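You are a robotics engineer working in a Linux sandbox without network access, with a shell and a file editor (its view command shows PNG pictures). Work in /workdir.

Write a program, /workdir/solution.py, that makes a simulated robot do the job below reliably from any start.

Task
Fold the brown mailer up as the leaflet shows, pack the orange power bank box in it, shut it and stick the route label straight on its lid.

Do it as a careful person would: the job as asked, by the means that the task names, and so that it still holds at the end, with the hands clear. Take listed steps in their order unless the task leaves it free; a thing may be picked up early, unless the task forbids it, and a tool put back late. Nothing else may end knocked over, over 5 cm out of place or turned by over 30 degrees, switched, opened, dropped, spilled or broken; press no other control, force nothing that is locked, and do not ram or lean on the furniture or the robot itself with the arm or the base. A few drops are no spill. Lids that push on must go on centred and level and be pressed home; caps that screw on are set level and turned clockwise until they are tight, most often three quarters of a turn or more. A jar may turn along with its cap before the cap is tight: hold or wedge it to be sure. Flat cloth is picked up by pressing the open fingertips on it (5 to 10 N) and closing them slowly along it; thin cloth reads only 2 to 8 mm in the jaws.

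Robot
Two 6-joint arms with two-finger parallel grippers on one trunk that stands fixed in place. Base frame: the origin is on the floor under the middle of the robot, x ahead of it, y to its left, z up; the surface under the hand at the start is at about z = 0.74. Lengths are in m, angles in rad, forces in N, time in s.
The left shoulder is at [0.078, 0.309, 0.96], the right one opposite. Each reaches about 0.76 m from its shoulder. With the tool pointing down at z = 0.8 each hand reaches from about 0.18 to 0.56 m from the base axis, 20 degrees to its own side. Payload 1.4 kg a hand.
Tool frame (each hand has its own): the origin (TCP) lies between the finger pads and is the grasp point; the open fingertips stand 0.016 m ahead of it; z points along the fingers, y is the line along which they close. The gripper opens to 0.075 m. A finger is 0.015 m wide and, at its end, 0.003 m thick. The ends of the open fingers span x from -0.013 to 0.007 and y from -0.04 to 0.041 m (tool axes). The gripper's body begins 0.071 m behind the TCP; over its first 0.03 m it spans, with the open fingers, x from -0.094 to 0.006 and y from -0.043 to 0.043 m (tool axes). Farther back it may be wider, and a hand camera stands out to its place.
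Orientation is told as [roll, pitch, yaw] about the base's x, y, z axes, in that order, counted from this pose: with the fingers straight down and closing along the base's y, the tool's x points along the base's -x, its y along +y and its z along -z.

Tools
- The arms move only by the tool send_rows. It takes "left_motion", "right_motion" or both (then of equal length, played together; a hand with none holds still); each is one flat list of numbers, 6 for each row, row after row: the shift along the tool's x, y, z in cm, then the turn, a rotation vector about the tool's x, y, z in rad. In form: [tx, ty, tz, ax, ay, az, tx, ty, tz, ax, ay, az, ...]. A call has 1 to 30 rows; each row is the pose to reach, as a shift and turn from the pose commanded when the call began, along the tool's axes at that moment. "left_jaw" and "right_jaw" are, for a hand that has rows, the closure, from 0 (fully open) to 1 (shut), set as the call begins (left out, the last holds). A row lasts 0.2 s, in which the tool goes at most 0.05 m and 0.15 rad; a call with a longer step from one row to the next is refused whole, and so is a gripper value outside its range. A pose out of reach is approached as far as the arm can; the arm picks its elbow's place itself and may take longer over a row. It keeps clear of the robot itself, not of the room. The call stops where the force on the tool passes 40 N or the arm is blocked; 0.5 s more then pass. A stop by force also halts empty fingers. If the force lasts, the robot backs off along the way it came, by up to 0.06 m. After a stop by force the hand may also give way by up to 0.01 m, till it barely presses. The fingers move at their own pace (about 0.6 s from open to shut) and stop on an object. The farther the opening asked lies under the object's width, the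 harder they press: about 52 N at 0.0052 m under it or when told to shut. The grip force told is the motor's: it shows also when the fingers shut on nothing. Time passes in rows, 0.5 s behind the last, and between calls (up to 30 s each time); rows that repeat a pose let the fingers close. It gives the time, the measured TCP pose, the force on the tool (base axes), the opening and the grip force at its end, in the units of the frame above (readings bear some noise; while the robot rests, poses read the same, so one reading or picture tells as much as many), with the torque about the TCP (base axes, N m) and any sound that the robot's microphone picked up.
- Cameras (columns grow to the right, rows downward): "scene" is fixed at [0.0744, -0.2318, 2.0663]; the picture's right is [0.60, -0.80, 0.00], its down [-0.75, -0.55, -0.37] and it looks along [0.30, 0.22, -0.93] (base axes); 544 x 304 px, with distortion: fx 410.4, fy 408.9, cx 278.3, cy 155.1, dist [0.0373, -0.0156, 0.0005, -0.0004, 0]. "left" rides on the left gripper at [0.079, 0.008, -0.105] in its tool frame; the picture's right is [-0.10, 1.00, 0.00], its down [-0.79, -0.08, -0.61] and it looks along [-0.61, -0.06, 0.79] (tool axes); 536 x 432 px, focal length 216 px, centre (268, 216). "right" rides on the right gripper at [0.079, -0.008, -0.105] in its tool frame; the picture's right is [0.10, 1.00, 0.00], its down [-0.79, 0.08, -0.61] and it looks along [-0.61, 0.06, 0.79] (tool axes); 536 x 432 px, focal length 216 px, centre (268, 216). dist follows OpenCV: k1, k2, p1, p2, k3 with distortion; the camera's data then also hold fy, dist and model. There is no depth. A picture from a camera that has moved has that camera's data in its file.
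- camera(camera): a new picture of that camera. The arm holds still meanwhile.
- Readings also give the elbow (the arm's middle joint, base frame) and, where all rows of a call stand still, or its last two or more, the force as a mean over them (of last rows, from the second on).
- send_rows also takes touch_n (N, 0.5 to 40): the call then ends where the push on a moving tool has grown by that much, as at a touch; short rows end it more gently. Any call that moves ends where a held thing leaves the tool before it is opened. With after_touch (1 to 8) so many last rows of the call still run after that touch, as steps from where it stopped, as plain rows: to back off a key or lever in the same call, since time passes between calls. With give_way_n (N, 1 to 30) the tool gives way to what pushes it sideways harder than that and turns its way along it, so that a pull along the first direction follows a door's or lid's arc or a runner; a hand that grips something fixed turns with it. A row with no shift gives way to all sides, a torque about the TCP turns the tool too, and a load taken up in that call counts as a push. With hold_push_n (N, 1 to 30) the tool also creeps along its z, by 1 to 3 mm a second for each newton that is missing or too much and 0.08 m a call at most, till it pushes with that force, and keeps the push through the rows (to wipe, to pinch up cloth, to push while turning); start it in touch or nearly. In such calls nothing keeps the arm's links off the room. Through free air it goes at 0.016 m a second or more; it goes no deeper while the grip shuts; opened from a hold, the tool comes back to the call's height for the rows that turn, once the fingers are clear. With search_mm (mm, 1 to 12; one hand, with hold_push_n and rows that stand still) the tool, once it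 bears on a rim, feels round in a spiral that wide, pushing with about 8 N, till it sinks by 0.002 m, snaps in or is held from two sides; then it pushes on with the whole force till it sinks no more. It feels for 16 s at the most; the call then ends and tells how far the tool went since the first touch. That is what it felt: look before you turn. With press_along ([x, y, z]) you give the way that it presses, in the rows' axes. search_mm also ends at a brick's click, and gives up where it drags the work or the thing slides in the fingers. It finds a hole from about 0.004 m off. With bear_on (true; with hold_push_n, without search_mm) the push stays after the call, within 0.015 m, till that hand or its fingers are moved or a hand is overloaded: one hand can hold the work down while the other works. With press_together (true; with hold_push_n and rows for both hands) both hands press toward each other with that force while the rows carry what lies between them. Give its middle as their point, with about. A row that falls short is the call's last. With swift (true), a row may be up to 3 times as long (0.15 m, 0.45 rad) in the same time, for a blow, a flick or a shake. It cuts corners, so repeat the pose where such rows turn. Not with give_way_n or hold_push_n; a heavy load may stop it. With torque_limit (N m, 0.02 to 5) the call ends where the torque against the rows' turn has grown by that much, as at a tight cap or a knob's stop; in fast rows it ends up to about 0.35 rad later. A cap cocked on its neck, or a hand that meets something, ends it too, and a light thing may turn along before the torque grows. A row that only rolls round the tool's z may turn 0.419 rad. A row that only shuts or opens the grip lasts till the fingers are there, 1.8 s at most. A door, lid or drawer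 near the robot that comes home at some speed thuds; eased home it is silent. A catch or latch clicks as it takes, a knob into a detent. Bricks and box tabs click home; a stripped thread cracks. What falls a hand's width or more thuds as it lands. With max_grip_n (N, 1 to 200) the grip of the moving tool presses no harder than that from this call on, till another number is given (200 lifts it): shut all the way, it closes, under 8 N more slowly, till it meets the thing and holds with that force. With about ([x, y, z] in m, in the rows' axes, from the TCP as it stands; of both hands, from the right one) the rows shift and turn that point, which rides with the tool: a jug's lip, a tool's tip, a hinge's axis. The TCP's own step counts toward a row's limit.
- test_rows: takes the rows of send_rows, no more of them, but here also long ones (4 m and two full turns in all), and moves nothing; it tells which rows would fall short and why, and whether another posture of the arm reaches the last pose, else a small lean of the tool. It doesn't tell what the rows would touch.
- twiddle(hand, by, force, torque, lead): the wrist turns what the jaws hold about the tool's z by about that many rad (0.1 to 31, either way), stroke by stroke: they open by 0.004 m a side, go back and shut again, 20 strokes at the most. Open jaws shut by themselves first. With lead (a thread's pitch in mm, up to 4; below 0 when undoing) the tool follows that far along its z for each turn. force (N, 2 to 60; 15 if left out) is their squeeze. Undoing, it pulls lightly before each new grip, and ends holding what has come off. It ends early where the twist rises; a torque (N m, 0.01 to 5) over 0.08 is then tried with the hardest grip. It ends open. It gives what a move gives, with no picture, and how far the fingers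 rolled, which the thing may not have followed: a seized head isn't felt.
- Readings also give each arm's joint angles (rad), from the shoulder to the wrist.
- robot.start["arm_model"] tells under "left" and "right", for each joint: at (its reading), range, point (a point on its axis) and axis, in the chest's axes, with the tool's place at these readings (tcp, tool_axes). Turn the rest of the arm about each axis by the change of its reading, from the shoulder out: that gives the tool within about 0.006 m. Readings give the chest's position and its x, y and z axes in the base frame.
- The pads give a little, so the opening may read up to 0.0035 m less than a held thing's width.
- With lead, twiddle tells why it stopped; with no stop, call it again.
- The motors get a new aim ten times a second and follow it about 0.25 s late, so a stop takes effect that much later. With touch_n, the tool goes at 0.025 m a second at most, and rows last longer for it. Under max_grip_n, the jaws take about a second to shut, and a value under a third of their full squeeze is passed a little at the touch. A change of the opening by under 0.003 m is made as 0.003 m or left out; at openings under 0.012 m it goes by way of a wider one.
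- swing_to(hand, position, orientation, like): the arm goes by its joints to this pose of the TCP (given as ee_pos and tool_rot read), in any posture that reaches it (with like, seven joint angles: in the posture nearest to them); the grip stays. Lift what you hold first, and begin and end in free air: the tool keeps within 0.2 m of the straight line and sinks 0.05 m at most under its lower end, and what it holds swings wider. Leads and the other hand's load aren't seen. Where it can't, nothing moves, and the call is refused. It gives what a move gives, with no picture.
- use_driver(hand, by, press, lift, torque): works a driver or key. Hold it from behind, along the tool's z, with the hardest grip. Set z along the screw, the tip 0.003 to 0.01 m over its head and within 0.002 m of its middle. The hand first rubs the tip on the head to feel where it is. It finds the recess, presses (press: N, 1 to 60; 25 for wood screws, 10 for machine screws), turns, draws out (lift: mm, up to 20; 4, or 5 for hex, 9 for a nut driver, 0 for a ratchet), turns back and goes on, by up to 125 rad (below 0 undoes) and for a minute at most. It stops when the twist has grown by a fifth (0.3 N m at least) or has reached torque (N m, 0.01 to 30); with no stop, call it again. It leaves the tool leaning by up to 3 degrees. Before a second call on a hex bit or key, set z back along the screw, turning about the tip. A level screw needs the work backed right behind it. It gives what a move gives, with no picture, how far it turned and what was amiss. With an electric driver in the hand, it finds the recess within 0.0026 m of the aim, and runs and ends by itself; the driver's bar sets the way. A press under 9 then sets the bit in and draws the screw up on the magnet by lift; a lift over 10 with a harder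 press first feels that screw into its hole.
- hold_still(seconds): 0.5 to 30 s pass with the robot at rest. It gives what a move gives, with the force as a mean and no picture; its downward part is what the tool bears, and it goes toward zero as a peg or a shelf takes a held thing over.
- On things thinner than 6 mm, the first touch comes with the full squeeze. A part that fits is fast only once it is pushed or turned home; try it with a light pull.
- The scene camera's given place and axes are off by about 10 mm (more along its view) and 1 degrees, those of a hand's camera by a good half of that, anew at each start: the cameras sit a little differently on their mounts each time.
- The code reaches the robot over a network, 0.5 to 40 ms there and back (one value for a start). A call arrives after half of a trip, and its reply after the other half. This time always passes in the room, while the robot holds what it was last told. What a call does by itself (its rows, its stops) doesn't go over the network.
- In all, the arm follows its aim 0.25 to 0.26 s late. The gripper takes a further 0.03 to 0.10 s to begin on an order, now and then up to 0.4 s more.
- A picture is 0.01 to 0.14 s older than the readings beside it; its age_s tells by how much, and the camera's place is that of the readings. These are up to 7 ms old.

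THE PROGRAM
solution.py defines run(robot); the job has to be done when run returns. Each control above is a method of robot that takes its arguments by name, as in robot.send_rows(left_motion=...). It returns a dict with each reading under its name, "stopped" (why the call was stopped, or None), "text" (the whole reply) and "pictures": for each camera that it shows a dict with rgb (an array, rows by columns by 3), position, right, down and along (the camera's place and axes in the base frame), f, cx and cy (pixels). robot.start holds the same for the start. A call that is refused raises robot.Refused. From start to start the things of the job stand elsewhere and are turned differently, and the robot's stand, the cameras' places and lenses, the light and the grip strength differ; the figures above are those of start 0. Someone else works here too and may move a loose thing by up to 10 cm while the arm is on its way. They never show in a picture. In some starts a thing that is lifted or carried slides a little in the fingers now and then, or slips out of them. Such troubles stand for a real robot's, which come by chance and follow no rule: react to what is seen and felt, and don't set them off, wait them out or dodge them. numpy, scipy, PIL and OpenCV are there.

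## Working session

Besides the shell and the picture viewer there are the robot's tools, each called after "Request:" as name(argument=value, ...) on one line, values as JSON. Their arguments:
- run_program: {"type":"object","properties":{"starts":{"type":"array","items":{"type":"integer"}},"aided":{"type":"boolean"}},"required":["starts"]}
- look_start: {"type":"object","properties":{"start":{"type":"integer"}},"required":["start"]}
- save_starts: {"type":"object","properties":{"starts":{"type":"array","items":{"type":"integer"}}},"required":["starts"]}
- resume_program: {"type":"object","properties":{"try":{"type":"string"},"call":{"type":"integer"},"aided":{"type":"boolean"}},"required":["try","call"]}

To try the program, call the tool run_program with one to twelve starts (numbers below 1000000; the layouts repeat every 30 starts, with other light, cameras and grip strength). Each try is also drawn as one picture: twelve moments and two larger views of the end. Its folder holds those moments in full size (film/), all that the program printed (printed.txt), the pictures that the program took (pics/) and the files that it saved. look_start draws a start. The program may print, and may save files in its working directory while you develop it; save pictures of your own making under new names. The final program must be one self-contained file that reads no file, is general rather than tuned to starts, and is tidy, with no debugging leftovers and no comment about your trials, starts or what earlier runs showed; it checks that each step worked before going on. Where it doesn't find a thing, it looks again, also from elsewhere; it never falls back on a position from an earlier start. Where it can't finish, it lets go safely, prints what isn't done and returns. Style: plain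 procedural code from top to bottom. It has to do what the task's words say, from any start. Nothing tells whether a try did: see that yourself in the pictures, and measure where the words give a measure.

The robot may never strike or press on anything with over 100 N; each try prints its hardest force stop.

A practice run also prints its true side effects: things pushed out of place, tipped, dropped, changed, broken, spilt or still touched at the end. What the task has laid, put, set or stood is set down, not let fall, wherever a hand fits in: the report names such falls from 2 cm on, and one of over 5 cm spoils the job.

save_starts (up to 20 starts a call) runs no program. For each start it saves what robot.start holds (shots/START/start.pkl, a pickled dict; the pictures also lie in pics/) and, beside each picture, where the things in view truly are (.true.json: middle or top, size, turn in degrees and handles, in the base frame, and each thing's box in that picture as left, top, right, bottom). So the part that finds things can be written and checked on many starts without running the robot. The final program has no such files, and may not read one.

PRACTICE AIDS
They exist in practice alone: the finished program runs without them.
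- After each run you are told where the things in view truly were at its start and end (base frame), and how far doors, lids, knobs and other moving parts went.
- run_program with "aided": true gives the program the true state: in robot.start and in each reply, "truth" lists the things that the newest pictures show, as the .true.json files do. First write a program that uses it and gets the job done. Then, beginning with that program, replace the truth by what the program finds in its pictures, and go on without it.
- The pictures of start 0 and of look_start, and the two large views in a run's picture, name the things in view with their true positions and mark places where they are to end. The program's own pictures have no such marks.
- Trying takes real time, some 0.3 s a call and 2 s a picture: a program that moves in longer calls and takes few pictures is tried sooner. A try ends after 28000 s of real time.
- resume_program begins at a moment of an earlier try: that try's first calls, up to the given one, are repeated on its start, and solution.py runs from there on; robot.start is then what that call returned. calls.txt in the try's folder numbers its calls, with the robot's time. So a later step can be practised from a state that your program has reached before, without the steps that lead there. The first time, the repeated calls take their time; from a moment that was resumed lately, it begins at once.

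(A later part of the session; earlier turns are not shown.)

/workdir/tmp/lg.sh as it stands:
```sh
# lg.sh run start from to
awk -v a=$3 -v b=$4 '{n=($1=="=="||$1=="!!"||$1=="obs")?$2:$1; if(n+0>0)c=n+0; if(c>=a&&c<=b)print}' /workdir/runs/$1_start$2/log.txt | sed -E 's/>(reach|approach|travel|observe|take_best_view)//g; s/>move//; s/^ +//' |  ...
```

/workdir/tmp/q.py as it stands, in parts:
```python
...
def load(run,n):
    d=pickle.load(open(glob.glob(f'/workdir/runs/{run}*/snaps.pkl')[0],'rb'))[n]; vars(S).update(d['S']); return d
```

```bash
cd /workdir && cat src/h_carry.py src/i_walls.py
```

```text
# ---------------------------------------------------------------- taking hold of the mailer

WALL = 59.7
GRIPS = dict(along=[-28, 28], side=[1, -1])     # beside the front wall's notch, with the camera to either end


def ray(degrees):
    return cos(degrees) * X + sin(degrees) * Z


def across(degrees, side, lean):
    """In a crease's frame: the fingers close across the crease and point at it from an angle, leaning along it."""
    return pointing(sin(lean) * Y - cos(lean) * ray(degrees), side * Y)


def front_way(m, along, side, lean, angle=90, height=36, press=0):
    """Gripping the front wall, with the wall at an angle."""
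    grip = way(along * Y + height * ray(angle), across(angle, side, lean), push=-press * Z)
    return placed(crease_frame(m, 'front'), [grip])[0]


def anchor_way(m, along, side, lean, tilt, gap, behind, height=1.5, press=0, pull=0, toward_outer=0):
    """Astride the front crease, with the inner fingertip on the base, `behind` the crease."""
    R, thickness = across(90 + tilt, side, lean), 1.25 * (1 + np.sign(tilt))
    shift = side * toward_outer * gap * Y
    p = along * Y - (behind + thickness) * X + height * Z + rotated(R, shift)
    tip = TIP - side * (gap / 2 + thickness) * Y + shift
    return placed(crease_frame(m, 'front'), [way(p, R, tip, -pull * X - press * Z)])[0]


def landing_ways(m, k, tilt, press):
    return [anchor_way(m, **k, tilt=tilt, gap=OPEN, behind=11.8, height=height, press=force, toward_outer=share)
            for height, force, share in ((35 + 0.6 * m.folds['front'], 0, 0), (9, 0, 0), (-3, 0, 0), (1.5, press, 0.2 * (tilt < 0)))]


def land(hand, k, tilt, press):
    """Set the open fingers down astride the front wall, the inner one pinning the base."""
    ways = approach(hand, lambda m: landing_ways(m, k, tilt, press), OPEN)
    S.unsure = ['front']
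    move({hand: ways[:2]}, 60)
    settle(hand)
    move({hand: ways[2:]}, 30)


def gather(hand, k):
    """Grip the front wall where it stands low: the outer finger closes under it step by step and stands it up."""
    land(hand, k, 0, 12)
    for gap, behind in ((WALL + 1, 9), (WALL - 5, 7), (WALL - 12, 5), (WALL - 22, 4), (18, 4)):
        move({hand: [anchor_way(S.mailer, **k, tilt=0, gap=gap + 1, behind=behind, press=12, pull=3)]})
        set_jaws(hand, gap, 200)
        if S.arm[hand].squeeze > 24:
            raise Failed('the front wall jams between the fingers')
    move({hand: [front_way(S.mailer, **k, height=3)]}, 40)
    grasp(hand, 25, 1, 6)
    S.mailer = folded(S.mailer, {'front': 90})


def seize_ways(m, along, side, lean):
    angle = max(m.folds['front'], 66)
    grip = way(along * Y + 36 * ray(m.folds['front']), across(angle, side, lean))
    return placed(crease_frame(m, 'front'), [shifted(grip, 42 * ray(angle)), grip])


def seize(hand, k):
    """Grip the front wall where it stands high."""
    ways = approach(hand, lambda m: seize_ways(m, **k), 45)
    S.unsure = ['front']
    move({hand: ways}, 60)
    grasp(hand, 25, 1, 6)


def side_way(m, mark, lean=35, height=24, press=0):
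    """Gripping a side wall that is rolled in."""
    grip = way(SIGN[mark] * 84.8 * X + height * Z, pointing(sin(lean) * Y - cos(lean) * Z, -Y), push=-press * Z)
    return placed(m.box, [grip])[0]


def seize_side(hand, mark):
    move({hand: approach(hand, lambda m: [side_way(m, mark, height=80), side_way(m, mark)], 36)}, 60)
    grasp(hand, 25, 4, 14)


# ---------------------------------------------------------------- moving the mailer

def table_room(m, boxes):
    """How far the mailer, at some poses, keeps from the things and the robot, and its base from the table's edges."""
    free = (GRID[..., 0] > 125).astype(np.uint8)
    for T, half in obstacles():
        corners = apply(T, np.array(list(itertools.product((-1, 1), repeat=3))) * half)
        cv2.fillConvexPoly(free, cv2.convexHull(((corners - GRID[0, 0])[:, 1::-1] / 4).round().astype(np.int32)), 0)
    distance = 4 * (cv2.distanceTransform(free, cv2.DIST_L2, 5) - cv2.distanceTransform(1 - free, cv2.DIST_L2, 5))
    poses = np.array(list(moved(m, np.eye(4)).poses.values()))[EDGE_OWNERS[::5]]
    points = rotated(poses[:, :3, :3], EDGE_POINTS[::5]) + poses[:, :3, 3]
    cells = np.clip((apply(boxes, points) - GRID[0, 0])[..., :2] / 4, 0, np.array(free.shape) - 1).round().astype(int)
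    return np.minimum(distance[cells[..., 0], cells[..., 1]].min(-1), within_table(boxes[..., :3, 3]) - 35)


def station(m, liked, planners):
    """A place for the mailer at which all of some plans leave room: where it is, or else near a liked place."""
    offsets = np.array(list(itertools.product(range(-80, 121, 20), range(-80, 201, 20), range(-30, 31, 10))))
    boxes = on_table(*(liked + offsets).T)
    spare = table_room(m, boxes)
    cost = np.linalg.norm(offsets / [50, 70, 25], axis=1) + np.exp((25 - spare) / 10)
    trials, here = [], abs(wrap(yaw_of(m.box) - liked[2])) < 38
    for _ in range(12):
        box = m.box if here and not trials else boxes[cost.argmin()]
        bonus = (box is m.box) * (13 if S.last_step in (carry_by_front, carry_by_side) else 7)
        room = table_room(m, box) + bonus
        for planner in list(planners):
            if room > max([worst for worst, _ in trials], default=-1e3):
                room = min(room, planner(moved(m, box)).room + bonus)
                planners = [planner] + [other for other in planners if other is not planner]
        trials.append((room, box))
        if room > 14 - 1.2 * len(trials):
            break
        apart = np.c_[boxes[:, :2, 3] - box[:2, 3], wrap(liked[2] + offsets[:, 2] - yaw_of(box))] / [45, 45, 18]
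        cost += 2.5 * np.exp(-(apart ** 2).sum(1))
    return max(trials, key=lambda trial: trial[0])[1]


def carry_leg(m, goal, grips):
    """Plan the mailer's way over the table; give the grip to begin with and the poses to take it through.

    Each grip is a hand, how much it is shunned, and a waypoint each for taking hold and for carrying. The way may change grips.
    """
    xs, ys = (m.box[i, 3] + np.arange(-700, 701, 25) for i in range(2))
    xs, ys = xs[(xs > min(240, m.box[0, 3]) - 30) & (xs < 690)], ys[(ys > -260) & (ys < 450)]
    places = np.stack(np.meshgrid(xs, ys, yaw_of(m.box) + np.arange(0, 360, 12), indexing='ij'), -1)
    boxes = on_table(*np.moveaxis(places, -1, 0))
    spare = table_room(m, boxes)
    spare[[0, -1]] = spare[:, [0, -1]] = -1e3
    usable = spare > min(-10, table_room(m, m.box) - 10)
    taking, toll = np.full((2, len(grips) + 1) + spare.shape, np.inf)
    for i, (hand, shunned, *ways) in enumerate(grips):
        for costs, w in zip((taking, toll), ways):
            T = boxes[usable] @ (inverse(m.box) @ pose_of(w))
            q = posture(hand, T)
            body = apply(T, [(0, 0, -20), (-60, 0, -80), (60, 0, -105), (-44, 0, -170)]), np.full(4, 45)
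            room = np.minimum.reduce([150 * joint_margin(q), 50 * np.nan_to_num(q[:, 2] - 0.55), gap_to_trunk(body) - 12])
            costs[i][usable] = np.where(room > 0, 1 + shunned + 6 * np.exp(-room / 8) + np.exp((25 - spare[usable]) / 8), np.inf)
    index, taking = np.arange(toll.size).reshape(toll.shape), np.maximum(taking, toll)
    links = [(np.roll(index, step, (1, 2, 3)), np.linalg.norm(step)) for step in itertools.product((-1, 0, 1), repeat=3)]
    valid, hub = np.isfinite(taking), np.broadcast_to(index[-1], toll.shape)
    first = np.concatenate([index[np.isfinite(toll)]] * len(links) + [index[valid], hub[valid]])
    second = np.concatenate([to[np.isfinite(toll)] for to, _ in links] + [hub[valid], index[valid]])
    costs = np.concatenate([toll[np.isfinite(toll)] * length for _, length in links] + [taking[valid] * 15] * 2)
    begin, end = (np.linalg.norm(np.c_[places[..., :2].reshape(-1, 2) - T[:2, 3], 2 * wrap(
        places[..., 2].ravel() - yaw_of(T))], axis=1) for T in (m.box, goal))
    total, before = dijkstra(csr_matrix((costs, (first, second)), (toll.size,) * 2), indices=index[-1].flat[begin.argmin()],
                             return_predecessors=True)
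    route = [index[-1].flat[(total[index[-1].ravel()] + 3 * end ** 1.5).argmin()]]
    while before[route[0]] >= 0:
        route.insert(0, before[route[0]])
    layers, cells = np.divmod(route, spare.size)
    if len(route) < 3:
        if not valid.reshape(len(toll), -1)[:, cells[0]].any():
            raise Failed('the mailer cannot be carried from here')
        return taking.reshape(len(toll), -1)[:, cells[0]].argmin(), m.box[None]
    count = (layers[1:] != layers[1]).argmax()
    path = places.reshape(-1, 3)[cells[1:count + 1]]
    if count == len(route) - 2 and end[cells[-1]] < 45:
        path = np.vstack([path[:max(1, count - 1)], [*goal[:2, 3], yaw_of(goal)]])
    path[:, 2] = np.unwrap(path[:, 2], period=360)
    path[1:-1] = (path[:-2] + path[1:-1] + path[2:]) / 3
    return layers[1], on_table(*path.T)


def carry(hand, grip, boxes, press=1):
    """Slide the mailer, a little lifted where it is gripped, through some poses."""
    local = placed(inverse(S.mailer.box), [grip])
    ways = [placed(pose(4 * Z) @ box, local)[0] for box in boxes]
    make_room(hand, ways)
    S.mailer = moved(S.mailer, boxes[-1])
    move({hand: ways + [way(ways[-1].p - 4 * Z, ways[-1].R, push=-press * Z)]}, 110)


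def carry_by_front(goal):
    """Carry the mailer by its front wall, as far toward a goal as one grip will do."""
    low = S.mailer.folds['front'] < 58
    choices = [(hand, dict(along=along, side=side, lean=lean)) for hand in HANDS
               for along, side, lean in itertools.product(*GRIPS.values(), (-28, -14, 0, 14, 28))]
    whims = np.random.default_rng(S.failures).random(len(choices)) * min(S.failures, 1)
    grips = [(hand, abs(k['lean']) / 50 + whim, (landing_ways(S.mailer, k, 0, 0) if low else seize_ways(S.mailer, **k))[0],
              front_way(S.mailer, **k, height=3 if low else 36)) for (hand, k), whim in zip(choices, whims)]
    chosen, boxes = carry_leg(S.mailer, goal, grips)
    hand, k = choices[chosen]
    (gather if low else seize)(hand, k)
    rest = max(S.mailer.folds['front'] * (not low), 48)
    carry(hand, front_way(S.mailer, **k, height=3 if low else 36), boxes)
    if low:
        wait(max(1, 7 - len(boxes) / 3))
        set_jaws(hand, OPEN, 200)
        S.arm[hand].busy = False
        aside = shifted(way_now(hand), 14 * crease_frame(S.mailer, 'front')[:3, 0] + 2 * Z)
        move({hand: [aside, shifted(aside, 70 * Z)]}, 80)
    else:
        let_go(hand, 45)
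    observe({'front': (rest, 8)}, 12, [hand])


def shove_ways(m, edge, distance, rise, bearing, roll):
    """A shut fingertip on the table pushes one of the flat blank's edges; also gives where that leaves the blank."""
    point, inward = (part[np.ravel(edge)].reshape(np.shape(edge)[:-1] + (3,)) for part in (EDGE_POINTS * [1, 1, 0], -EDGE_NORMALS))
    R = pointing(cos(rise) * (cos(bearing) * X + sin(bearing) * Y) - sin(rise) * Z, -X, roll)
    ways = placed(m.box, [way(point + ahead * inward + height * Z, np.eye(3), push=-press * Z) for ahead, height, press in
                          ((-14, 40, 0), (-14, 0, 0), (-14, 0, 3), (distance, 0, 3), (distance - 10, 0, 1), (distance - 10, 40, 0))])
    centre = np.array([0, 55, 0])
    lever = np.cross(point - centre, inward)[..., 2:]
    slide = distance / (1 + (lever / 125) ** 2)
    R_slid = spin(Z, (slide * lever / 125 ** 2)[..., 0])
    return [way(w.p, R, push=w.push) for w in ways], m.box @ pose(centre + slide * inward - R_slid @ centre, R_slid)


def shove_blank():
    """Push the flat blank to where its front wall can be pinched."""
    beside = np.round(EDGE_POINTS[:, None, :2] + EDGE_NORMALS[:, None, :2] * np.array([[3], [12], [26]]) + 279.5).astype(int)
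    edges = np.flatnonzero((cv2.dilate(PLAN, np.ones((3, 3)))[tuple(np.clip(beside, 0, 559).T[::-1])] < 0).all(0))

    def plan(hand, pincher):
        def rooms(along, side, lean, **k):
            ways, box = shove_ways(S.mailer, **k)
            after = np.min(np.broadcast_arrays(*pinch_rooms(moved(S.mailer, box), pincher, along=along, side=side, lean=lean)), 0)
            hopeless = np.linalg.norm(apply(box, CREASE['front'])[:, :2] - [380, 50], axis=1) * (after < -100)
            return [3 * ease(hand, ways), 3 * within_table(ways[0].p), 3 * table_room(S.mailer, box), after - 8 - hopeless / 5]
        return search(rooms, 20, edge=list(edges), distance=(15, 40, 100), rise=(55, 85, 90), bearing=(-70, 0, 70),
                      roll=(-120, 0, 120), **GRIPS, lean=(-25, 0, 25))

    hand, best = max(((hand, plan(hand, pincher)) for hand in HANDS for pincher in HANDS), key=lambda choice: choice[1].merit)
    k = {name: value for name, value in best.options.items() if name not in ('along', 'side', 'lean')}
    move({hand: approach(hand, lambda m: shove_ways(m, **k)[0], 0)}, 50)
    S.mailer = moved(S.mailer, shove_ways(S.mailer, **k)[1])
    observe(shift=20)


# ---------------------------------------------------------------- the front wall
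# A crease springs back by a quarter of its angle and some 17 degrees, even if held for ten seconds: so all are overfolded.

def pinch_rooms(m, hand, **k):
    ways = [anchor_way(m, **k, tilt=tilt, gap=70, behind=10, press=17) for tilt in (0, 32)]
    return [ease(hand, ways, 70) - 0.3 * np.abs(k['lean'][:, 0]), within_table(ways[0].p) - 5]


def plan_pinch(m, hand):
    return search(lambda **k: pinch_rooms(m, hand, **k), **GRIPS, lean=(-35, 0, 35))


def pinch_front():
    """Raise the front wall a little off the table: the outer finger grips its edge and rolls it up about the inner."""
    hand, plan = best_hand(plan_pinch, S.mailer)
    k, rest = agreed(plan), S.mailer.folds['front']
    tilt, gap = np.clip(rest - 8, -2.3, 0), WALL + 6.3
    land(hand, k, tilt, 17)

    def pinching(rolled, press=17, **more):
        return anchor_way(S.mailer, **k, tilt=tilt + rolled, gap=gap - rolled / 15, behind=7.8, press=press, **more)

    move({hand: [pinching(0, toward_outer=0.2 * (tilt < 0))] * 2}, jaws={hand: WALL + 2.3}, max_grip_n=200)
    move({hand: [pinching(rolled) for rolled in (4, 10, 18, 25, 32)]}, 40)
    wait(5)
    move({hand: [pinching(32, 4), anchor_way(S.mailer, **k, tilt=tilt + 32, gap=OPEN, behind=7.8, height=55)]}, jaws={hand: OPEN})
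    observe({'front': (rest + 8, 8)}, 3, [hand])


def overfold_ways(m, along, side, lean):
    return [front_way(m, along, side, lean, angle, press=2) for angle in np.linspace(90, 142, 5)]


def plan_overfold(m, hand):
    return search(lambda **k: [ease(hand, seize_ways(m, **k) + overfold_ways(m, **k), 20)], **GRIPS, lean=(-35, 0, 35))


def fold_front():
    hand, plan = best_hand(plan_overfold, S.mailer)
    k = agreed(plan)
    make_room(hand, overfold_ways(S.mailer, **k))
    seize(hand, k)
    move({hand: overfold_ways(S.mailer, **k)}, 60)
    wait(9)
    move({hand: [front_way(S.mailer, **k, angle=angle, press=1) for angle in np.linspace(142, 87, 5)]}, 60)
    let_go(hand)
    observe({'front': (84, 6)}, 4, [hand])


# ---------------------------------------------------------------- the back wall
# The mailer lies with its lid to the left. The left hand pushes the wall up while the right holds the base down.

def tilt_ways(m, **k):
    """Turning the front wall outward lifts the back of the blank off the table."""
    return [front_way(m, **k, angle=angle, press=1) for angle in (65, 46, 27, 45, 62)]


def straddle_ways(m, **k):
    return [anchor_way(m, **k, tilt=tilt, gap=OPEN, behind=42, height=height, press=press)
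            for tilt, height, press in ((-10, 22, 0), (3, -3, 0), (3, 1.5, 16))]


def prop_ways(m, along, side, lean):
    """The shut fingers lean in over the front wall and pin the base, out of the lid's way."""
    return placed(crease_frame(m, 'front'), [
        way(along * Y - behind * X + height * Z, across(angle, side, lean), push=-press * Z) for behind, height, angle, press in
        ((18, 85, 68, 0), (28, 40, 64, 0), (31, 5, 56, 0), (31, -2, 56, 0), (31, 3, 56, 12))])


def creep_ways(m, along, side, lean_out, lean):
    """In under the lid, to just behind the back wall."""
    return placed(crease_frame(m, 'back'), [
        way(out * X - along * Y + height * Z, across(angle, side, mix(lean_out, lean, share))) for out, height, angle, share in
        ((245, 55, 32, 0), (195, 42, 22, 0), (130, 38, 15, 0.5), (35, 38, 10, 1))])


def plough_ways(m, angles, along, side, lean, **_):
    return placed(crease_frame(m, 'back'), [
        way(47 * ray(angle) + 4.5 * ray(angle - 90) - along * Y, across(10 + 0.42 * (angle - 60), side, lean),
            push=ray(angle + 90) * (angle - 50) / 17) for angle in angles])


def plan_tilt(m):
    return search(lambda **k: [ease('right', seize_ways(m, **k) + tilt_ways(m, **k), 5), ease('right', straddle_ways(m, **k), OPEN),
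                               within_table(straddle_ways(m, **k)[-1].p) - 10], **GRIPS, lean=(-30, 0, 30))


def plan_prop(m):
    return search(lambda **k: [ease('right', prop_ways(m, **k)), within_table(prop_ways(m, **k)[-1].p) - 10],
                  **GRIPS, lean=(-30, 0, 30))


def plan_plough(m, along):
    return search(lambda **k: [ease('left', creep_ways(m, along, **k) + plough_ways(m, (70, 110, 160), along, **k))],
                  side=[1, -1], lean_out=(-35, 0, 35), lean=(-30, 0, 30))


def raise_back():
    """Get the left fingertip behind the back wall, and bend the wall up far enough to stay clear of the table."""
    holder = agreed(plan_tilt(S.mailer))
    k = dict(agreed(plan_plough(S.mailer, holder['along'])), along=holder['along'])
    reach('left', creep_ways(S.mailer, **k), 0)
    seize('right', holder)
    S.unsure = ['front', 'back', 'lid']
    move({'right': tilt_ways(S.mailer, **holder)[:3]}, 40)
    move({'left': creep_ways(S.mailer, **k)}, 80)
    move({'right': tilt_ways(S.mailer, **holder)[3:]}, 40)
    set_jaws('right', OPEN, 200)
    move({'right': straddle_ways(S.mailer, **holder)}, 30)
    S.mailer, S.arm['left'].busy = moved(S.mailer, S.mailer.box @ pose(-12 * Y)), True
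    observe({'back': (40, 10), 'lid': (0, 8), 'front': (70, 8)}, 10)
    drive({'left': plough_ways(S.mailer, (60, 80, 95, 106), **k)}, 15)
    wait(7)
    move({'left': plough_ways(S.mailer, (80, 60), **k) + creep_ways(S.mailer, **k)[:1:-1]}, 80)
    move({'right': [shifted(way_now('right')), shifted(way_now('right'), 85 * Z)]})
    S.arm['left'].busy = S.arm['right'].busy = False
    observe({'back': (50, 8), 'lid': (0, 6), 'front': (72, 6)}, 4, ['right'])


def fold_back():
    holder = agreed(plan_prop(S.mailer))
    k = dict(agreed(plan_plough(S.mailer, holder['along'])), along=holder['along'])
    reach('left', creep_ways(S.mailer, **k)[2:], 0)
    props = approach('right', lambda m: prop_ways(m, **holder), 0)
    S.unsure = ['front', 'back', 'lid', 'back ear+', 'back ear-']
    move({'right': props}, 50)
    move({'left': creep_ways(S.mailer, **k)[3:] + plough_ways(S.mailer, [70], **k)}, 70)
    drive({'left': plough_ways(S.mailer, (84, 98, 113, 128, 142, 154), **k)}, 27)
    for _ in range(5):
        drive({'left': plough_ways(S.mailer, [163], **k)}, 42)
        wait(2)
    ways = plough_ways(S.mailer, (142, 128, 113, 98, 84), **k)
    move({'left': ways[:3] + [shifted(ways[3]), shifted(ways[4]), shifted(ways[4], 20 * Z, 50)]}, 70)
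    move({'right': [props[2], shifted(props[2], back=50), props[0]]})
    observe({'back': (90, 8), 'lid': (-20, 10), 'front': (68, 7), 'back ear+': (-35, 15), 'back ear-': (-35, 15)}, 4, HANDS)


def station_for_walls():
    planners = [plan_prop, lambda m: plan_plough(m, plan_prop(m).options['along'])]
    if S.mailer.folds['back'] < 35:
        planners += [plan_tilt, lambda m: best_hand(plan_overfold, folded(m, {'front': 50}))[1]]
    return station(folded(S.mailer, {'front': 80}), np.array([410, 60, 0]), planners)


def work_on_walls():
    folds = S.mailer.folds
    if folds['front'] < 23 or folds['front'] < 30 and S.failed_step == carry_by_front:
        awkward = folds['front'] < 3 and best_hand(plan_pinch, S.mailer)[1].room < 8
        return attempt(shove_blank if awkward else pinch_front)
    goal = station_for_walls()
    if folds['front'] < 38 or goal is not S.mailer.box:
        return attempt(carry_by_front, goal)
    if folds['front'] < (74 if folds['back'] < 35 else 58):
        return attempt(fold_front)
    attempt(raise_back if folds['back'] < 35 else fold_back)
```

```bash
cd /workdir && for s in 2 7 10 22; do echo "--- $s"; grep '^==\|^!!' runs/089_start$s/log.txt | cut -c1-150 | awk '/shut_lid/{n++} n<1'; done
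```

```text
--- 2
== 79 park_bank at (454,114,174) t=136 cpu=20
== 90 pinch_front at (454,114,174) t=159 cpu=21
== 104 pinch_front at (453,115,174) t=181 cpu=22
== 118 pinch_front at (454,115,174) t=205 cpu=23
== 131 carry_by_front (410,60,0) at (454,115,174) t=227 cpu=24
!! 141 carry_by_front went wrong: stopped in row 1 (left hand): the force on the tool passed its limit at 40 N (the readings are from after the stop);
== 151 pinch_front at (454,111,174) t=253 cpu=26
== 165 carry_by_front (410,60,0) at (454,112,174) t=275 cpu=27
== 193 carry_by_front (410,60,0) at (370,75,29) t=320 cpu=30
== 221 fold_front at (406,73,1) t=368 cpu=33
== 237 raise_back at (406,75,1) t=407 cpu=34
== 264 fold_back at (406,57,2) t=458 cpu=37
== 293 carry_by_front (410,20,-85) at (405,56,2) t=502 cpu=39
== 308 fold_ear front ear- at (412,18,-85) t=536 cpu=44
== 332 fold_ear back ear- at (415,17,-85) t=576 cpu=46
== 348 nudge_back at (414,17,-85) t=603 cpu=48
== 355 roll_side - at (413,17,-84) t=616 cpu=49
== 403 let_go right 30 55 at (413,4,-84) t=677 cpu=51
== 406 carry_by_side (410,200,-92) at (413,4,-84) t=680 cpu=55
== 418 fold_ear front ear+ at (405,197,-92) t=702 cpu=55
== 434 fold_ear back ear+ at (406,198,-93) t=730 cpu=57
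== 450 roll_side + at (405,196,-93) t=760 cpu=59
== 493 let_go left 30 65 at (402,200,-92) t=816 cpu=65
== 496 pack_bank at (402,200,-92) t=824 cpu=69
== 516 fold_wing + at (403,197,-92) t=859 cpu=70
== 543 fold_wing - at (410,197,-91) t=906 cpu=73
--- 7
== 79 park_bank at (473,16,-40) t=138 cpu=21
== 90 pinch_front at (473,16,-40) t=161 cpu=22
== 104 pinch_front at (474,17,-40) t=185 cpu=23
== 117 pinch_front at (475,18,-40) t=208 cpu=24
== 130 carry_by_front (410,60,0) at (475,17,-40) t=231 cpu=25
== 160 fold_front at (415,76,-1) t=278 cpu=28
== 177 raise_back at (419,75,-1) t=317 cpu=29
== 204 fold_back at (424,74,-2) t=368 cpu=32
== 233 carry_by_front (410,40,-85) at (425,73,-2) t=411 cpu=34
== 248 fold_ear front ear- at (415,35,-84) t=445 cpu=39
== 272 fold_ear back ear- at (417,35,-84) t=490 cpu=40
== 288 nudge_back at (416,34,-84) t=518 cpu=42
== 295 roll_side - at (415,36,-83) t=531 cpu=43
== 328 let_go right 30 55 at (418,24,-84) t=576 cpu=44
== 331 carry_by_side (410,120,-92) at (418,24,-84) t=580 cpu=48
== 343 fold_ear front ear+ at (406,115,-93) t=601 cpu=49
== 359 fold_ear back ear+ at (410,119,-93) t=629 cpu=51
== 375 roll_side + at (410,120,-93) t=658 cpu=53
== 409 let_go left 30 65 at (407,121,-92) t=703 cpu=58
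== 412 pack_bank at (407,121,-92) t=711 cpu=63
== 433 fold_wing + at (411,120,-93) t=750 cpu=64
== 460 fold_wing - at (419,116,-92) t=799 cpu=67
--- 10
== 79 park_bank at (480,31,-65) t=133 cpu=18
== 90 pinch_front at (480,31,-65) t=156 cpu=19
== 104 pinch_front at (481,31,-65) t=180 cpu=20
== 118 pinch_front at (482,31,-65) t=204 cpu=21
== 132 carry_by_front (410,60,0) at (482,31,-65) t=229 cpu=22
!! 150 carry_by_front went wrong: stopped in row 1 (right hand): the force on the tool passed its limit at 40 N (the readings are from after the stop)
== 160 carry_by_front (410,60,0) at (494,41,-66) t=268 cpu=25
== 187 fold_front at (416,80,-0) t=314 cpu=27
== 204 raise_back at (420,78,0) t=353 cpu=29
== 231 fold_back at (422,66,1) t=405 cpu=32
== 260 carry_by_front (410,20,-85) at (421,66,1) t=446 cpu=35
== 275 fold_ear front ear- at (414,18,-84) t=482 cpu=40
== 299 fold_ear back ear- at (417,18,-84) t=523 cpu=42
== 315 nudge_back at (416,18,-84) t=552 cpu=45
== 322 roll_side - at (414,19,-83) t=565 cpu=45
== 365 let_go right 30 55 at (416,11,-84) t=622 cpu=47
== 368 carry_by_side (410,200,-92) at (416,11,-84) t=626 cpu=52
== 382 fold_ear front ear+ at (408,195,-92) t=650 cpu=53
== 398 fold_ear back ear+ at (408,196,-93) t=678 cpu=55
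== 414 roll_side + at (409,197,-93) t=705 cpu=57
== 459 let_go left 30 65 at (409,201,-91) t=762 cpu=62
== 462 pack_bank at (409,201,-91) t=770 cpu=66
== 482 fold_wing + at (411,196,-92) t=807 cpu=67
!! 489 fold_wing went wrong: the left hand got no proper grip
== 502 fold_wing + at (412,197,-92) t=844 cpu=73
== 529 fold_wing - at (418,195,-91) t=893 cpu=75
--- 22
== 79 park_bank at (356,-10,-56) t=136 cpu=21
== 90 pinch_front at (356,-10,-56) t=158 cpu=21
== 103 pinch_front at (359,-9,-56) t=180 cpu=22
== 116 pinch_front at (360,-9,-56) t=203 cpu=23
== 130 pinch_front at (360,-9,-56) t=225 cpu=24
== 144 carry_by_front (410,60,0) at (359,-9,-56) t=250 cpu=25
== 171 fold_front at (412,79,-1) t=291 cpu=28
== 186 raise_back at (414,76,-1) t=322 cpu=30
== 213 fold_back at (414,59,0) t=373 cpu=32
== 242 carry_by_front (410,20,-85) at (414,57,0) t=416 cpu=35
== 257 fold_ear front ear- at (413,16,-85) t=450 cpu=40
== 282 fold_ear back ear- at (412,15,-85) t=496 cpu=42
== 299 nudge_back at (409,14,-84) t=528 cpu=44
!! 300 nudge_back went wrong: stopped in row 24 (left hand): the force on the tool passed its limit at 40 N (the readings are from after the stop); th
== 314 roll_side - at (410,13,-84) t=554 cpu=45
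== 364 let_go right 30 55 at (411,-1,-86) t=622 cpu=47
== 367 carry_by_side (410,120,-92) at (411,-1,-86) t=625 cpu=50
== 381 fold_ear front ear+ at (404,117,-93) t=647 cpu=51
== 397 fold_ear back ear+ at (407,121,-93) t=674 cpu=53
== 413 roll_side + at (407,122,-93) t=701 cpu=55
== 456 carry_by_side (425,210,-92) at (401,120,-94) t=757 cpu=69
== 460 let_go left 30 65 at (420,196,-92) t=773 cpu=73
== 463 pack_bank at (420,196,-92) t=780 cpu=78
!! 468 pack_bank went wrong: the power bank box is not where it was
== 475 pack_bank at (424,202,-93) t=803 cpu=83
== 492 fold_wing + at (424,202,-93) t=829 cpu=84
== 519 fold_wing - at (431,202,-92) t=878 cpu=87
```

```bash
cd /workdir && bash tmp/lg.sh 089 2 90 151 170; echo; bash tmp/lg.sh 089 10 132 152 170
```

```text
== 90 pinch_front at (454,114,174) t=159 cpu=21
plan 26 along=28 side=1 lean=0
91 fold_walls:2517>pinch_front>land l(32,-72,33)e(-5,-4,-2)g74/0 
obs 93 sl err(1,-1,0) fr0/-0
94 fold_walls:2517>pinch_front>land l(31,-77,9)e(-2,-0,0)g74/0 
95 fold_walls:2517>pinch_front>land>settle l(29,-77,8)e(-1,-1,-1)g74/0 
96 fold_walls:2517>pinch_front>land>settle l(30,-78,8)e(-1,0,-1)g74/0 
97 fold_walls:2517>pinch_front>land l(29,-78,2)e(-0,0,0)g74/0 
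98 fold_walls:2517>pinch_front l(31,-79,1)e(-2,2,-0)g64/11 L1:10 
99 fold_walls:2517>pinch_front l(31,-73,19)e(-2,2,-1)g62/0 L3:12 fr=10
100 fold_walls:2517>pinch_front>wait 
101 fold_walls:2517>pinch_front l(25,-82,78)e(5,5,1)g75/0 
102 fold_walls:2517>pinch_front l(32,11,101)e(-1,1,1)g75/0 
obs 104 sl err(1,-1,-0) fr10/10
== 104 pinch_front at (453,115,174) t=181 cpu=22
plan 26 along=28 side=1 lean=0
105 fold_walls:2517>pinch_front>land l(29,-79,43)e(-0,1,1)g75/0 
obs 107 sl err(1,-1,-0) fr10/9
108 fold_walls:2517>pinch_front>land l(31,-79,12)e(-3,1,2)g75/0 
109 fold_walls:2517>pinch_front>land>settle l(30,-78,9)e(-1,0,-2)g75/0 
110 fold_walls:2517>pinch_front>land>settle l(28,-78,10)e(0,0,-1)g75/0 
111 fold_walls:2517>pinch_front>land l(27,-78,3)e(2,-0,0)g75/0 L1:10 
112 fold_walls:2517>pinch_front l(28,-77,3)e(0,-1,-0)g64/11 L1:10 
113 fold_walls:2517>pinch_front l(29,-72,20)e(0,0,-1)g62/0 L3:12 fr=44
114 fold_walls:2517>pinch_front>wait 
115 fold_walls:2517>pinch_front l(22,-77,80)e(6,0,3)g74/0 fr=21
116 fold_walls:2517>pinch_front l(-9,-101,101)e(-1,0,-1)g74/0 
obs 118 sl err(0,-1,-0) fr21/20
== 118 pinch_front at (454,115,174) t=205 cpu=23
plan 26 along=28 side=1 lean=0
119 fold_walls:2517>pinch_front>land l(30,-78,50)e(-2,1,1)g74/0 
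obs 121 sl err(1,-1,-0) fr21/21
122 fold_walls:2517>pinch_front>land l(31,-78,12)e(-2,1,2)g74/0 
123 fold_walls:2517>pinch_front>land>settle l(29,-79,10)e(-1,1,-0)g74/0 
124 fold_walls:2517>pinch_front>land l(29,-78,3)e(-1,0,-0)g74/0 L1:11 
125 fold_walls:2517>pinch_front l(31,-74,3)e(-2,-3,-0)g64/12 
126 fold_walls:2517>pinch_front l(31,-68,20)e(-2,-2,-2)g62/0 L3:12 fr=54
127 fold_walls:2517>pinch_front>wait 
128 fold_walls:2517>pinch_front l(24,-75,79)e(4,-1,2)g75/0 fr=28
129 fold_walls:2517>pinch_front l(2,-48,57)e(-2,1,-1)g75/0 
obs 131 sl err(0,-1,-0) fr28/28
== 131 carry_by_front (410,60,0) at (454,115,174) t=227 cpu=24
132 fold_walls:2517>carry_by_front>gather>land l(28,-78,52)e(-0,0,-1)g75/0 
obs 134 sl err(0,-1,-0) fr28/29
135 fold_walls:2517>carry_by_front>gather>land l(31,-78,12)e(-3,0,1)g75/0 
136 fold_walls:2517>carry_by_front>gather>land>settle l(30,-77,10)e(-2,-1,-0)g75/0 
137 fold_walls:2517>carry_by_front>gather>land l(29,-78,3)e(-0,-1,-0)g75/0 
138 fold_walls:2517>carry_by_front>gather l(29,-76,3)e(-1,1,-0)g74/0 
139 fold_walls:2517>carry_by_front>gather>set_jaws l(29,-72,2)e(-1,-3,-1)g61/4 
140 fold_walls:2517>carry_by_front>gather l(29,-71,2)e(-1,-3,-1)g61/4 
141 fold_walls:2517>carry_by_front>gather>set_jaws l(30,-76,5)e(-1,-2,2)g54/1 fr=31 box(-0,4,-0) stopped in row 1 (left hand): the force on the tool passed its limit at 4
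!! 141 carry_by_front went wrong: stopped in row 1 (left hand): the force on the tool passed its limit at 40 N (the readings are from after the stop); the commanded pose 
142 fold_walls:2517>with_both_hands>back_off l(28,-75,3)e(1,1,1)g54/0 
143 fold_walls:2517>with_both_hands>back_off>set_jaws l(29,-76,2)e(-0,2,0)g74/0 fr=29
144 fold_walls:2517>with_both_hands>back_off l(27,-76,55)e(2,1,-4)g74/0 
145 fold_walls:2517>with_both_hands>back_off r(196,629,236)e(-1,1,1)g75/0 
146 fold_walls:2517>with_both_hands>back_off>set_jaws r(196,629,236)e(-1,1,1)g75/0 
147 fold_walls:2517>take_stock l(1,-50,57)e(-1,-1,-2)g74/0 
148 fold_walls:2517>take_stock>command_anew 
obs 150 sl err(0,-1,-0) fr29/29
151 fold_walls:2517>with_both_hands>park l(295,-361,233)e(-2,-0,-1)g74/0 
== 151 pinch_front at (454,111,174) t=253 cpu=26
plan 26 along=28 side=1 lean=0

obs 132 sl err(-1,1,0) fr26/24
== 132 carry_by_front (410,60,0) at (482,31,-65) t=229 cpu=22
133 fold_walls:2517>carry_by_front>gather>land>make_room>park l(-543,-56,234)e(1,-1,-0)g74/0 
134 fold_walls:2517>carry_by_front>gather>land r(-33,-79,50)e(-4,2,-1)g75/0 
obs 136 sr err(-2,1,-0) fr26/25
137 fold_walls:2517>carry_by_front>gather>land r(-33,-79,11)e(-3,1,0)g75/0 
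138 fold_walls:2517>carry_by_front>gather>land>settle r(-33,-76,11)e(-1,3,1)g75/0 
139 fold_walls:2517>carry_by_front>gather>land>settle r(-31,-78,10)e(-2,-0,-1)g75/0 
140 fold_walls:2517>carry_by_front>gather>land r(-32,-77,5)e(-1,2,2)g75/0 L1:10 
141 fold_walls:2517>carry_by_front>gather r(-30,-78,5)e(-5,-2,2)g74/0 
142 fold_walls:2517>carry_by_front>gather>set_jaws r(-30,-73,5)e(0,1,2)g62/7 
143 fold_walls:2517>carry_by_front>gather r(-30,-73,4)e(-0,-0,1)g62/6 
144 fold_walls:2517>carry_by_front>gather>set_jaws r(-30,-75,4)e(0,-0,1)g56/8 fr=29 box(0,3,0)
145 fold_walls:2517>carry_by_front>gather r(-31,-74,4)e(-1,-0,1)g56/7 
146 fold_walls:2517>carry_by_front>gather>set_jaws r(-30,-77,5)e(-1,-1,2)g50/10 fr=31 box(-0,2,0)
147 fold_walls:2517>carry_by_front>gather r(-30,-77,5)e(-5,-3,2)g50/10 
148 fold_walls:2517>carry_by_front>gather>set_jaws r(-29,-74,7)e(-1,-1,4)g39/8 fr=44
149 fold_walls:2517>carry_by_front>gather r(-28,-75,8)e(-10,-6,5)g39/8 L1:10 fr=46
150 fold_walls:2517>carry_by_front>gather>set_jaws r(-32,-61,7)e(6,4,4)g18/3 fr=70 box(1,6,0) stopped in row 1 (right hand): the force on the tool passed its limit at 40 
!! 150 carry_by_front went wrong: stopped in row 1 (right hand): the force on the tool passed its limit at 40 N (the readings are from after the stop); the commanded pose
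151 fold_walls:2517>with_both_hands>back_off l(-544,-70,233)e(0,0,0)g74/0 
152 fold_walls:2517>with_both_hands>back_off>set_jaws l(-544,-71,234)e(-0,-0,0)g74/0 
```

```bash
cd /workdir && bash tmp/lg.sh 089 22 296 303 260; echo; bash tmp/lg.sh 089 10 482 510 200; echo; bash tmp/lg.sh 089 22 456 470 200
```

```text
296 fold_sides:2522>fold_ear l(-73,-32,176)e(1,0,-0)g0/36 
obs 299 slr err(0,-1,-0) 
== 299 nudge_back at (409,14,-84) t=528 cpu=44
plan 19 rise=20 lean=13 roll=-19
300 fold_sides:2522>nudge_back l(-126,75,38)e(-5,1,-4)g0/0  stopped in row 24 (left hand): the force on the tool passed its limit at 40 N (the readings are from after the stop); th
!! 300 nudge_back went wrong: stopped in row 24 (left hand): the force on the tool passed its limit at 40 N (the readings are from after the stop); the commanded pose is now the measured one
301 fold_sides:2522>with_both_hands>back_off l(-125,77,39)e(1,1,1)g0/0 
302 fold_sides:2522>with_both_hands>back_off>set_jaws l(-125,77,39)e(1,1,1)g0/0 
303 fold_sides:2522>with_both_hands>back_off l(-137,83,84)e(4,-1,-4)g0/0 

obs 482 sl err(1,-2,0) 
== 482 fold_wing + at (411,196,-92) t=807 cpu=67
plan 26 along=0 side=-1 lean=-2 slant=38 lid=-16 tuck=76
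483 pack_and_shut:2528>fold_wing l(1,102,203)e(-1,-1,-2)g59/0 
obs 485 sl err(0,-1,0) 
486 pack_and_shut:2528>fold_wing l(3,99,169)e(-4,-4,-1)g59/0 li=-34
487 pack_and_shut:2528>fold_wing l(0,95,177)e(3,-1,1)g25/0 li=-30
488 pack_and_shut:2528>fold_wing>grasp>set_jaws l(0,91,175)e(-1,-1,-1)g1/0 
489 pack_and_shut:2528>fold_wing>grasp>wait 
!! 489 fold_wing went wrong: the left hand got no proper grip
490 pack_and_shut:2528>with_both_hands>back_off l(0,91,175)e(-1,-1,-1)g1/0 
491 pack_and_shut:2528>with_both_hands>back_off>set_jaws l(0,91,176)e(-1,-1,-1)g1/0 
492 pack_and_shut:2528>with_both_hands>back_off l(-1,86,233)e(2,-1,0)g1/0 
493 pack_and_shut:2528>with_both_hands>back_off r(705,-189,234)e(-1,1,-1)g26/0 
494 pack_and_shut:2528>with_both_hands>back_off>set_jaws r(705,-189,234)e(-1,1,-1)g46/0 
495 pack_and_shut:2528>take_stock r(336,103,235)e(36,-183,-25)g46/0 L0:34 
496 pack_and_shut:2528>take_stock r(155,60,259)e(-1,-0,-2)g46/0 
obs 499 slr err(0,-1,0) 
500 pack_and_shut:2528>with_both_hands>park l(-294,-223,234)e(0,-2,0)g1/0 
501 pack_and_shut:2528>with_both_hands>park r(683,-73,221)e(117,17,-13)g46/0 L0:35 
502 pack_and_shut:2528>with_both_hands>park r(704,-189,233)e(-0,-0,-1)g46/0 
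== 502 fold_wing + at (412,197,-92) t=844 cpu=73
plan 25 along=0 side=-1 lean=2 slant=37 lid=-16 tuck=76
503 pack_and_shut:2528>fold_wing l(1,102,204)e(-1,-1,-1)g60/0 
obs 505 sl err(0,-1,0) 
506 pack_and_shut:2528>fold_wing l(-1,106,166)e(-3,1,-1)g60/0 
507 pack_and_shut:2528>fold_wing l(-0,101,174)e(3,-0,-0)g25/0 ba=90 li=-22
508 pack_and_shut:2528>fold_wing>grasp>set_jaws l(0,87,177)e(-0,-0,3)g2/27 tu=29 box(-0,10,-0) bank(416,199,758,90,0)
509 pack_and_shut:2528>fold_wing>grasp>wait 
510 pack_and_shut:2528>fold_wing l(0,46,173)e(1,0,3)g2/27 L3:11 li=-11 tu=70
plan 25 bearing_out=-5 rise_out=32 roll_out=4 bearing=20 rise=11 roll=6

obs 456 slr err(2,-1,-0) 
== 456 carry_by_side (425,210,-92) at (401,120,-94) t=757 cpu=69
457 pack_and_shut:2528>carry_by_side>carry l(-87,-4,22)e(-7,-15,-2)g9/32 box(-71,12,0) tilt4
458 pack_and_shut:2528>carry_by_side>look tilt4
459 pack_and_shut:2528>carry_by_side>look tilt4
460 pack_and_shut:2528>carry_by_side>look tilt4
obs 460 slr err(-3,1,2) 
== 460 let_go left 30 65 at (420,196,-92) t=773 cpu=73
461 pack_and_shut:2528>let_go l(-86,-5,23)e(-2,-8,-1)g9/32 box(-7,5,0) tilt2
462 pack_and_shut:2528>let_go>set_jaws l(-84,-2,24)e(-0,-8,0)g30/0 box(-3,1,1)
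463 pack_and_shut:2528>let_go l(-85,-37,80)e(3,-6,2)g30/0 
== 463 pack_bank at (420,196,-92) t=780 cpu=78
plan 14 side=-1 turned=0 lean=6
464 pack_and_shut:2528>pack_bank>park r(714,-190,232)e(-1,-1,-2)g26/0 
465 pack_and_shut:2528>pack_bank>park>command_anew 
466 pack_and_shut:2528>pack_bank>take_bank l(-355,25,74)e(-1,7,-2)g75/0 bank(473,616,755,18,0)
467 pack_and_shut:2528>pack_bank>take_bank>command_anew 
!! 468 pack_bank went wrong: the power bank box is not where it was
469 pack_and_shut:2528>with_both_hands>back_off l(-351,23,71)e(-3,-0,-2)g75/0 
470 pack_and_shut:2528>with_both_hands>back_off>set_jaws l(-351,23,71)e(-3,-0,-2)g75/0 
```

```bash
cd /workdir && cat src/b_arm.py && cat tmp/wr.py && python - <<E
import pickle,numpy as np
np.set_printoptions(precision=2,suppress=True)
for r,ns in (('089_start22',(300,301)),('089_start2',(140,141)),('089_start10',(149,150))):
    for m in pickle.load(open(f'runs/{r}/moves.pkl','rb')):
        if m['n'] in ns: print(r,m['n'],m['hand'],m['aim'],m['read'],m['rows'],(m['stop'] or '')[:300])
E
```

```text
# ---------------------------------------------------------------- the arms

SIDE = {'left': -1, 'right': 1}
FOOT = {hand: pose([60, -300 * SIDE[hand], 960]) for hand in HANDS}
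JOINTS = [0, 1, 3, 4, 5, 6]
LOW = np.array([-2.58, -1.53, 0.04, -1.53, 0.04, -2.05])
HIGH = np.array([3.01, 2.05, 2.85, 1.53, 3.10, 2.05])
LINKS = np.array([(20, 0, 0), (0, 0, 264), (-60, 0, 245), (0, 0, 74), (0, 0, 0), (44, 0, 166.3)])
STIFFNESS = np.array([80, 80, 80, 10, 10, 10]) * 1e3       # of the motors, N mm / rad
SAG = np.array([0, 1.3, 1.3, 10, 8, 10]) * 1e-6            # of the gears behind them, rad / (N mm)
BACKLASH = np.array([2, 1.5, 0.7, 1.3, 2.8, 1.7]) * 1e-3
FRICTION = np.array([6, 11, 12, 18, 16, 13]) * 1e-3        # how far a moving joint trails its aim
LOAD_FRICTION = np.array([0, 2, 1.2, 4.5, 3, 0]) * 1e-6    # and how much more under load, rad / (N mm)
DROOP = np.array([0, 0.5, 0.7, 0, 0, 0]) * 1e-6            # how far it rests below its aim, rad / (N mm)
DOWN = np.diag([-1.0, 1.0, -1.0])
TIP = np.array([0, 0, 16.0])
OPEN = 75.0


def chain(hand, q):
    """The tool's pose, the joints' axes and a point on each, for one posture or many."""
    s, foot = SIDE[hand], S.arm[hand].foot
    q = np.asarray(q, float) - [0, 0, 0, 0, np.pi / 2, 0]
    R, p = foot[:3, :3], np.broadcast_to(foot[:3, 3], q.shape[:-1] + (3,))
    axes, points = [], []
    for j, axis in enumerate((s * Z, Y, Y, Y, s * X, s * Z)):
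        R = R @ spin(axis, q[..., j])
        axes.append(R @ axis)
        points.append(p)
        p = p + R @ LINKS[j]
    return pose(p, R), np.stack(axes, -2), np.stack(points, -2)


def forward(hand, q):
    return chain(hand, q)[0]


def posture(hand, T):
    """Joint angles for tool poses; NaN where the arm is too short."""
    s, T = SIDE[hand], inverse(S.arm[hand].foot) @ T
    wrist = T[..., :3, 3] - T[..., :3, :3] @ LINKS[5]
    yaw = np.arctan2(wrist[..., 1], wrist[..., 0])
    R = spin(Z, -yaw) @ T[..., :3, :3]
    pitch = np.arctan2(R[..., 0, 2], R[..., 2, 2]) % (2 * np.pi)
    out = np.hypot(wrist[..., 0], wrist[..., 1]) - LINKS[0, 0] - LINKS[3, 2] * np.sin(pitch)
    up = wrist[..., 2] - LINKS[3, 2] * np.cos(pitch)
    upper, fore = np.linalg.norm(LINKS[1:3], axis=1)
    with np.errstate(invalid='ignore'):
        bend = np.arccos((out ** 2 + up ** 2 - upper ** 2 - fore ** 2) / (2 * upper * fore))
    shoulder = np.arctan2(out, up) - np.arctan2(fore * np.sin(bend), upper + fore * np.cos(bend))
    elbow = bend + np.arctan2(-LINKS[2, 0], LINKS[2, 2])
    return np.stack([s * yaw, shoulder, elbow, pitch - shoulder - elbow,
                     np.pi / 2 - s * np.arcsin(np.clip(R[..., 1, 2], -1, 1)),
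                     s * np.arctan2(R[..., 1, 0], R[..., 1, 1])], -1)


def told_pose(hand, q):
    """The pose that the robot reports, or must be told, for motor angles."""
    return FOOT[hand] @ inverse(S.arm[hand].foot) @ forward(hand, q)


def motor_angles(hand, told):
    return posture(hand, S.arm[hand].foot @ inverse(FOOT[hand]) @ told)


def joint_margin(q):
    """How far postures keep from the joints' ends, in rad; below 0 if out of reach."""
    return np.nan_to_num(np.minimum(q - LOW, HIGH - q), nan=-1).min(-1)


def load_torques(axes, points, place, force):
    return (axes * np.cross(place[..., None, :] - points, np.asarray(force, float)[..., None, :])).sum(-1)


def weight_torques(hand, q):
    T, axes, points = chain(hand, q)
    total = 0
    for weight, last_joint, place in ((11.8, 1, (points[..., 1, :] + points[..., 2, :]) / 2),
                                      (9.8, 2, (points[..., 2, :] + points[..., 3, :]) / 2),
                                      (4.9, 4, points[..., 4, :]), (7.8, 5, apply(T, [-35, 0, -100]))):
        total = total + load_torques(axes, points, place, -weight * Z) * (np.arange(6) <= last_joint)
    return total


def misreading(hand, q):
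    """True joint angles less the motors' readings."""
    return S.arm[hand].zero + S.arm[hand].sag * weight_torques(hand, q)


def trailing(hand, q, heading):
    """How far joints that turn one way or the other stay behind what they are told."""
    load = weight_torques(hand, q)
    return np.sign(heading) * (S.arm[hand].friction + LOAD_FRICTION * np.abs(load)) - DROOP * load


def tool_pose(hand):
    """Where the tool truly is."""
    arm = S.arm[hand]
    lag = arm.aim + arm.lead - arm.read
    strain = np.sign(lag) * BACKLASH + SAG * STIFFNESS * (lag - np.clip(lag, *trailing(hand, arm.read, [[-1], [1]])))
    return forward(hand, arm.read + misreading(hand, arm.read) - strain)


# ---------------------------------------------------------------- keeping clear

FINGER_BALLS = np.array([(0, 2, 11, 5.5), (-2, 3, -4, 8), (-14, 3, -6, 7), (-3, 5, -24, 11), (-26, 5, -24, 11),
                         (-4, 10, -45, 13), (-30, 10, -45, 13), (-56, 10, -48, 12), (-85, 10, -57, 12)], float)
PALM_BALLS = np.array([(x, y, -80, 19) for x in (-12, -46, -80) for y in (-25, 0, 25)] + [
    (-44, 0, -112, 34), (-44, 0, -145, 34), (-44, 0, -172, 38), (79, 0, -105, 18), (45, 0, -118, 13),
    (15, 0, -115, 13)], float)

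NO_LOAD = np.zeros((0, 4))

TRUNK = [(pose([0, 0, 600]), np.array([168, 480, 262])), (pose([-50, 0, 1000]), np.array([110, 130, 400])),
         (pose([60, 300, 900]), np.array([66, 66, 110])), (pose([60, -300, 900]), np.array([66, 66, 110]))]


def arm_balls(hand, q, gap):
    """Centres and radii of balls that cover fingers, palm, camera and arm. The two fingertips come first."""
    T, axes, points = chain(hand, q)
    fingers = [(x, s * (y + gap / 2), z, r) for x, y, z, r in FINGER_BALLS for s in (1, -1)]
    balls = np.vstack([fingers, PALM_BALLS, S.arm[hand].load])
    elbow, wrist = points[..., 2:3, :], points[..., 3:4, :]
    forearm = elbow + (wrist - elbow) * np.linspace(0, 1, 6)[:, None]
    motor = points[..., 4:5, :] + SIDE[hand] * axes[..., 4:5, :] * np.array([[-70], [39]])
    return np.concatenate([apply(T, balls[:, :3]), motor, forearm], -2), np.r_[balls[:, 3], 43, 29, [54] * 5, 46]


def balls_now(hand):
    return arm_balls(hand, S.arm[hand].q, S.arm[hand].gap)


def gap_to_blocks(balls, blocks):
    """For each posture, the least distance from the balls to any of the blocks."""
    centres, radii = balls
    if not blocks:
        return np.full(centres.shape[:-2], 1e3)
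    poses, halves = (np.array(part) for part in zip(*blocks))
    axes = poses[:, :3, :3].transpose(1, 2, 0).reshape(3, -1)
    origins = np.einsum('bi,bij->jb', poses[:, :3, 3], poses[:, :3, :3])
    beyond = np.abs((centres @ axes).reshape(*centres.shape[:-1], 3, -1) - origins) - halves.T
    distance = np.sqrt((np.maximum(beyond, 0) ** 2).sum(-2)) + np.minimum(beyond.max(-2), 0)
    return (distance.min(-1) - radii).min(-1)


def gap_to_balls(balls, others):
    a, b = balls[0], np.swapaxes(others[0], -1, -2)
    distance = np.sqrt(np.abs((a * a).sum(-1)[..., None] + (b * b).sum(-2)[..., None, :] - 2 * a @ b))
    return (distance - balls[1][:, None] - others[1]).min((-1, -2))


def gap_to_table(balls):
    return (balls[0][..., 2] - balls[1]).min(-1) - TABLE


def gap_to_trunk(balls):
    return gap_to_blocks(balls, TRUNK)


"""wr.py run hand call...: wrench on the hand from joint lags, in the true box frame"""
import sys,pickle; sys.path.insert(0,'/workdir')
from core import *
import harness
np.set_printoptions(precision=1,suppress=True,linewidth=200)
run,h=sys.argv[1],{'l':'left','r':'right'}[sys.argv[2]]
sn=pickle.load(open(f'runs/{run}/snaps.pkl','rb')); P=pickle.load(open(f'runs/{run}/pics.pkl','rb'))['pics']; M=pickle.load(open(f'runs/{run}/moves.pkl','rb'))
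for n in map(int,sys.argv[3:]):
    vars(S).update(sn[max(k for k in sn if k<=n)]['S']); p=min(P,key=lambda p:abs(p['n']-n)); m=harness.true_mailer(p['truth'])
    mv=[x for x in M if x['hand']==h and x['n']<=n][-1]; q=mv['read']+misreading(h,mv['read']); T,axes,pts=chain(h,q)
    lag=mv['aim']+mv['lead']-mv['read']; tau=-(lag-np.clip(lag,*trailing(h,mv['read'],[[-1],[1]])))*STIFFNESS
    c,r=arm_balls(h,q,0); c=np.vstack([apply(T,TIP),c]); out=[]
    w=1/np.array([800,1500,1200,200,200,150])
    for x in c:
        J=np.cross(axes,x-pts); F=np.linalg.lstsq(J*w[:,None],tau*w,rcond=None)[0]; out.append((np.linalg.norm((J@F-tau)*w),x,F))
    R=m.box[:3,:3]; print(n,'fingers',T[:3,2]@R,'camera side',T[:3,0]@R)
    for e,x,F in [out[0]]+sorted(out,key=lambda o:o[0])[:2]: print('   miss %.2f'%e,'tool',apply(inverse(T),x).round(),'box',apply(inverse(m.box),x).round(),'F',F@R)
089_start22 300 left [-0.05  1.44  0.78  1.38  0.35 -0.02] [-0.05  1.43  0.81  1.36  0.36 -0.01] 24 stopped in row 24 (left hand): the force on the tool passed its limit at 40 N (the readings are from after the stop); the commanded pose is now the measured one
089_start22 301 left [-0.05  1.43  0.82  1.36  0.37 -0.01] [-0.05  1.43  0.81  1.36  0.36 -0.01] 1 
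089_start2 140 left [0.29 0.88 1.61 0.63 1.56 0.23] [0.27 0.82 1.59 0.69 1.55 0.21] 1 
089_start2 141 left [0.29 0.88 1.61 0.63 1.56 0.23] [0.27 0.82 1.58 0.7  1.55 0.21] 1 stopped in row 1 (left hand): the force on the tool passed its limit at 40 N (the readings are from after the stop); the commanded pose is now the measured one
089_start10 149 right [0.67 1.09 1.21 0.88 1.64 1.79] [0.68 1.02 1.18 0.98 1.59 1.77] 1 
089_start10 150 right [0.67 1.09 1.21 0.88 1.64 1.79] [0.67 1.03 1.17 0.92 1.59 1.77] 1 stopped in row 1 (right hand): the force on the tool passed its limit at 40 N (the readings are from after the stop); the commanded pose is now the measured one
```

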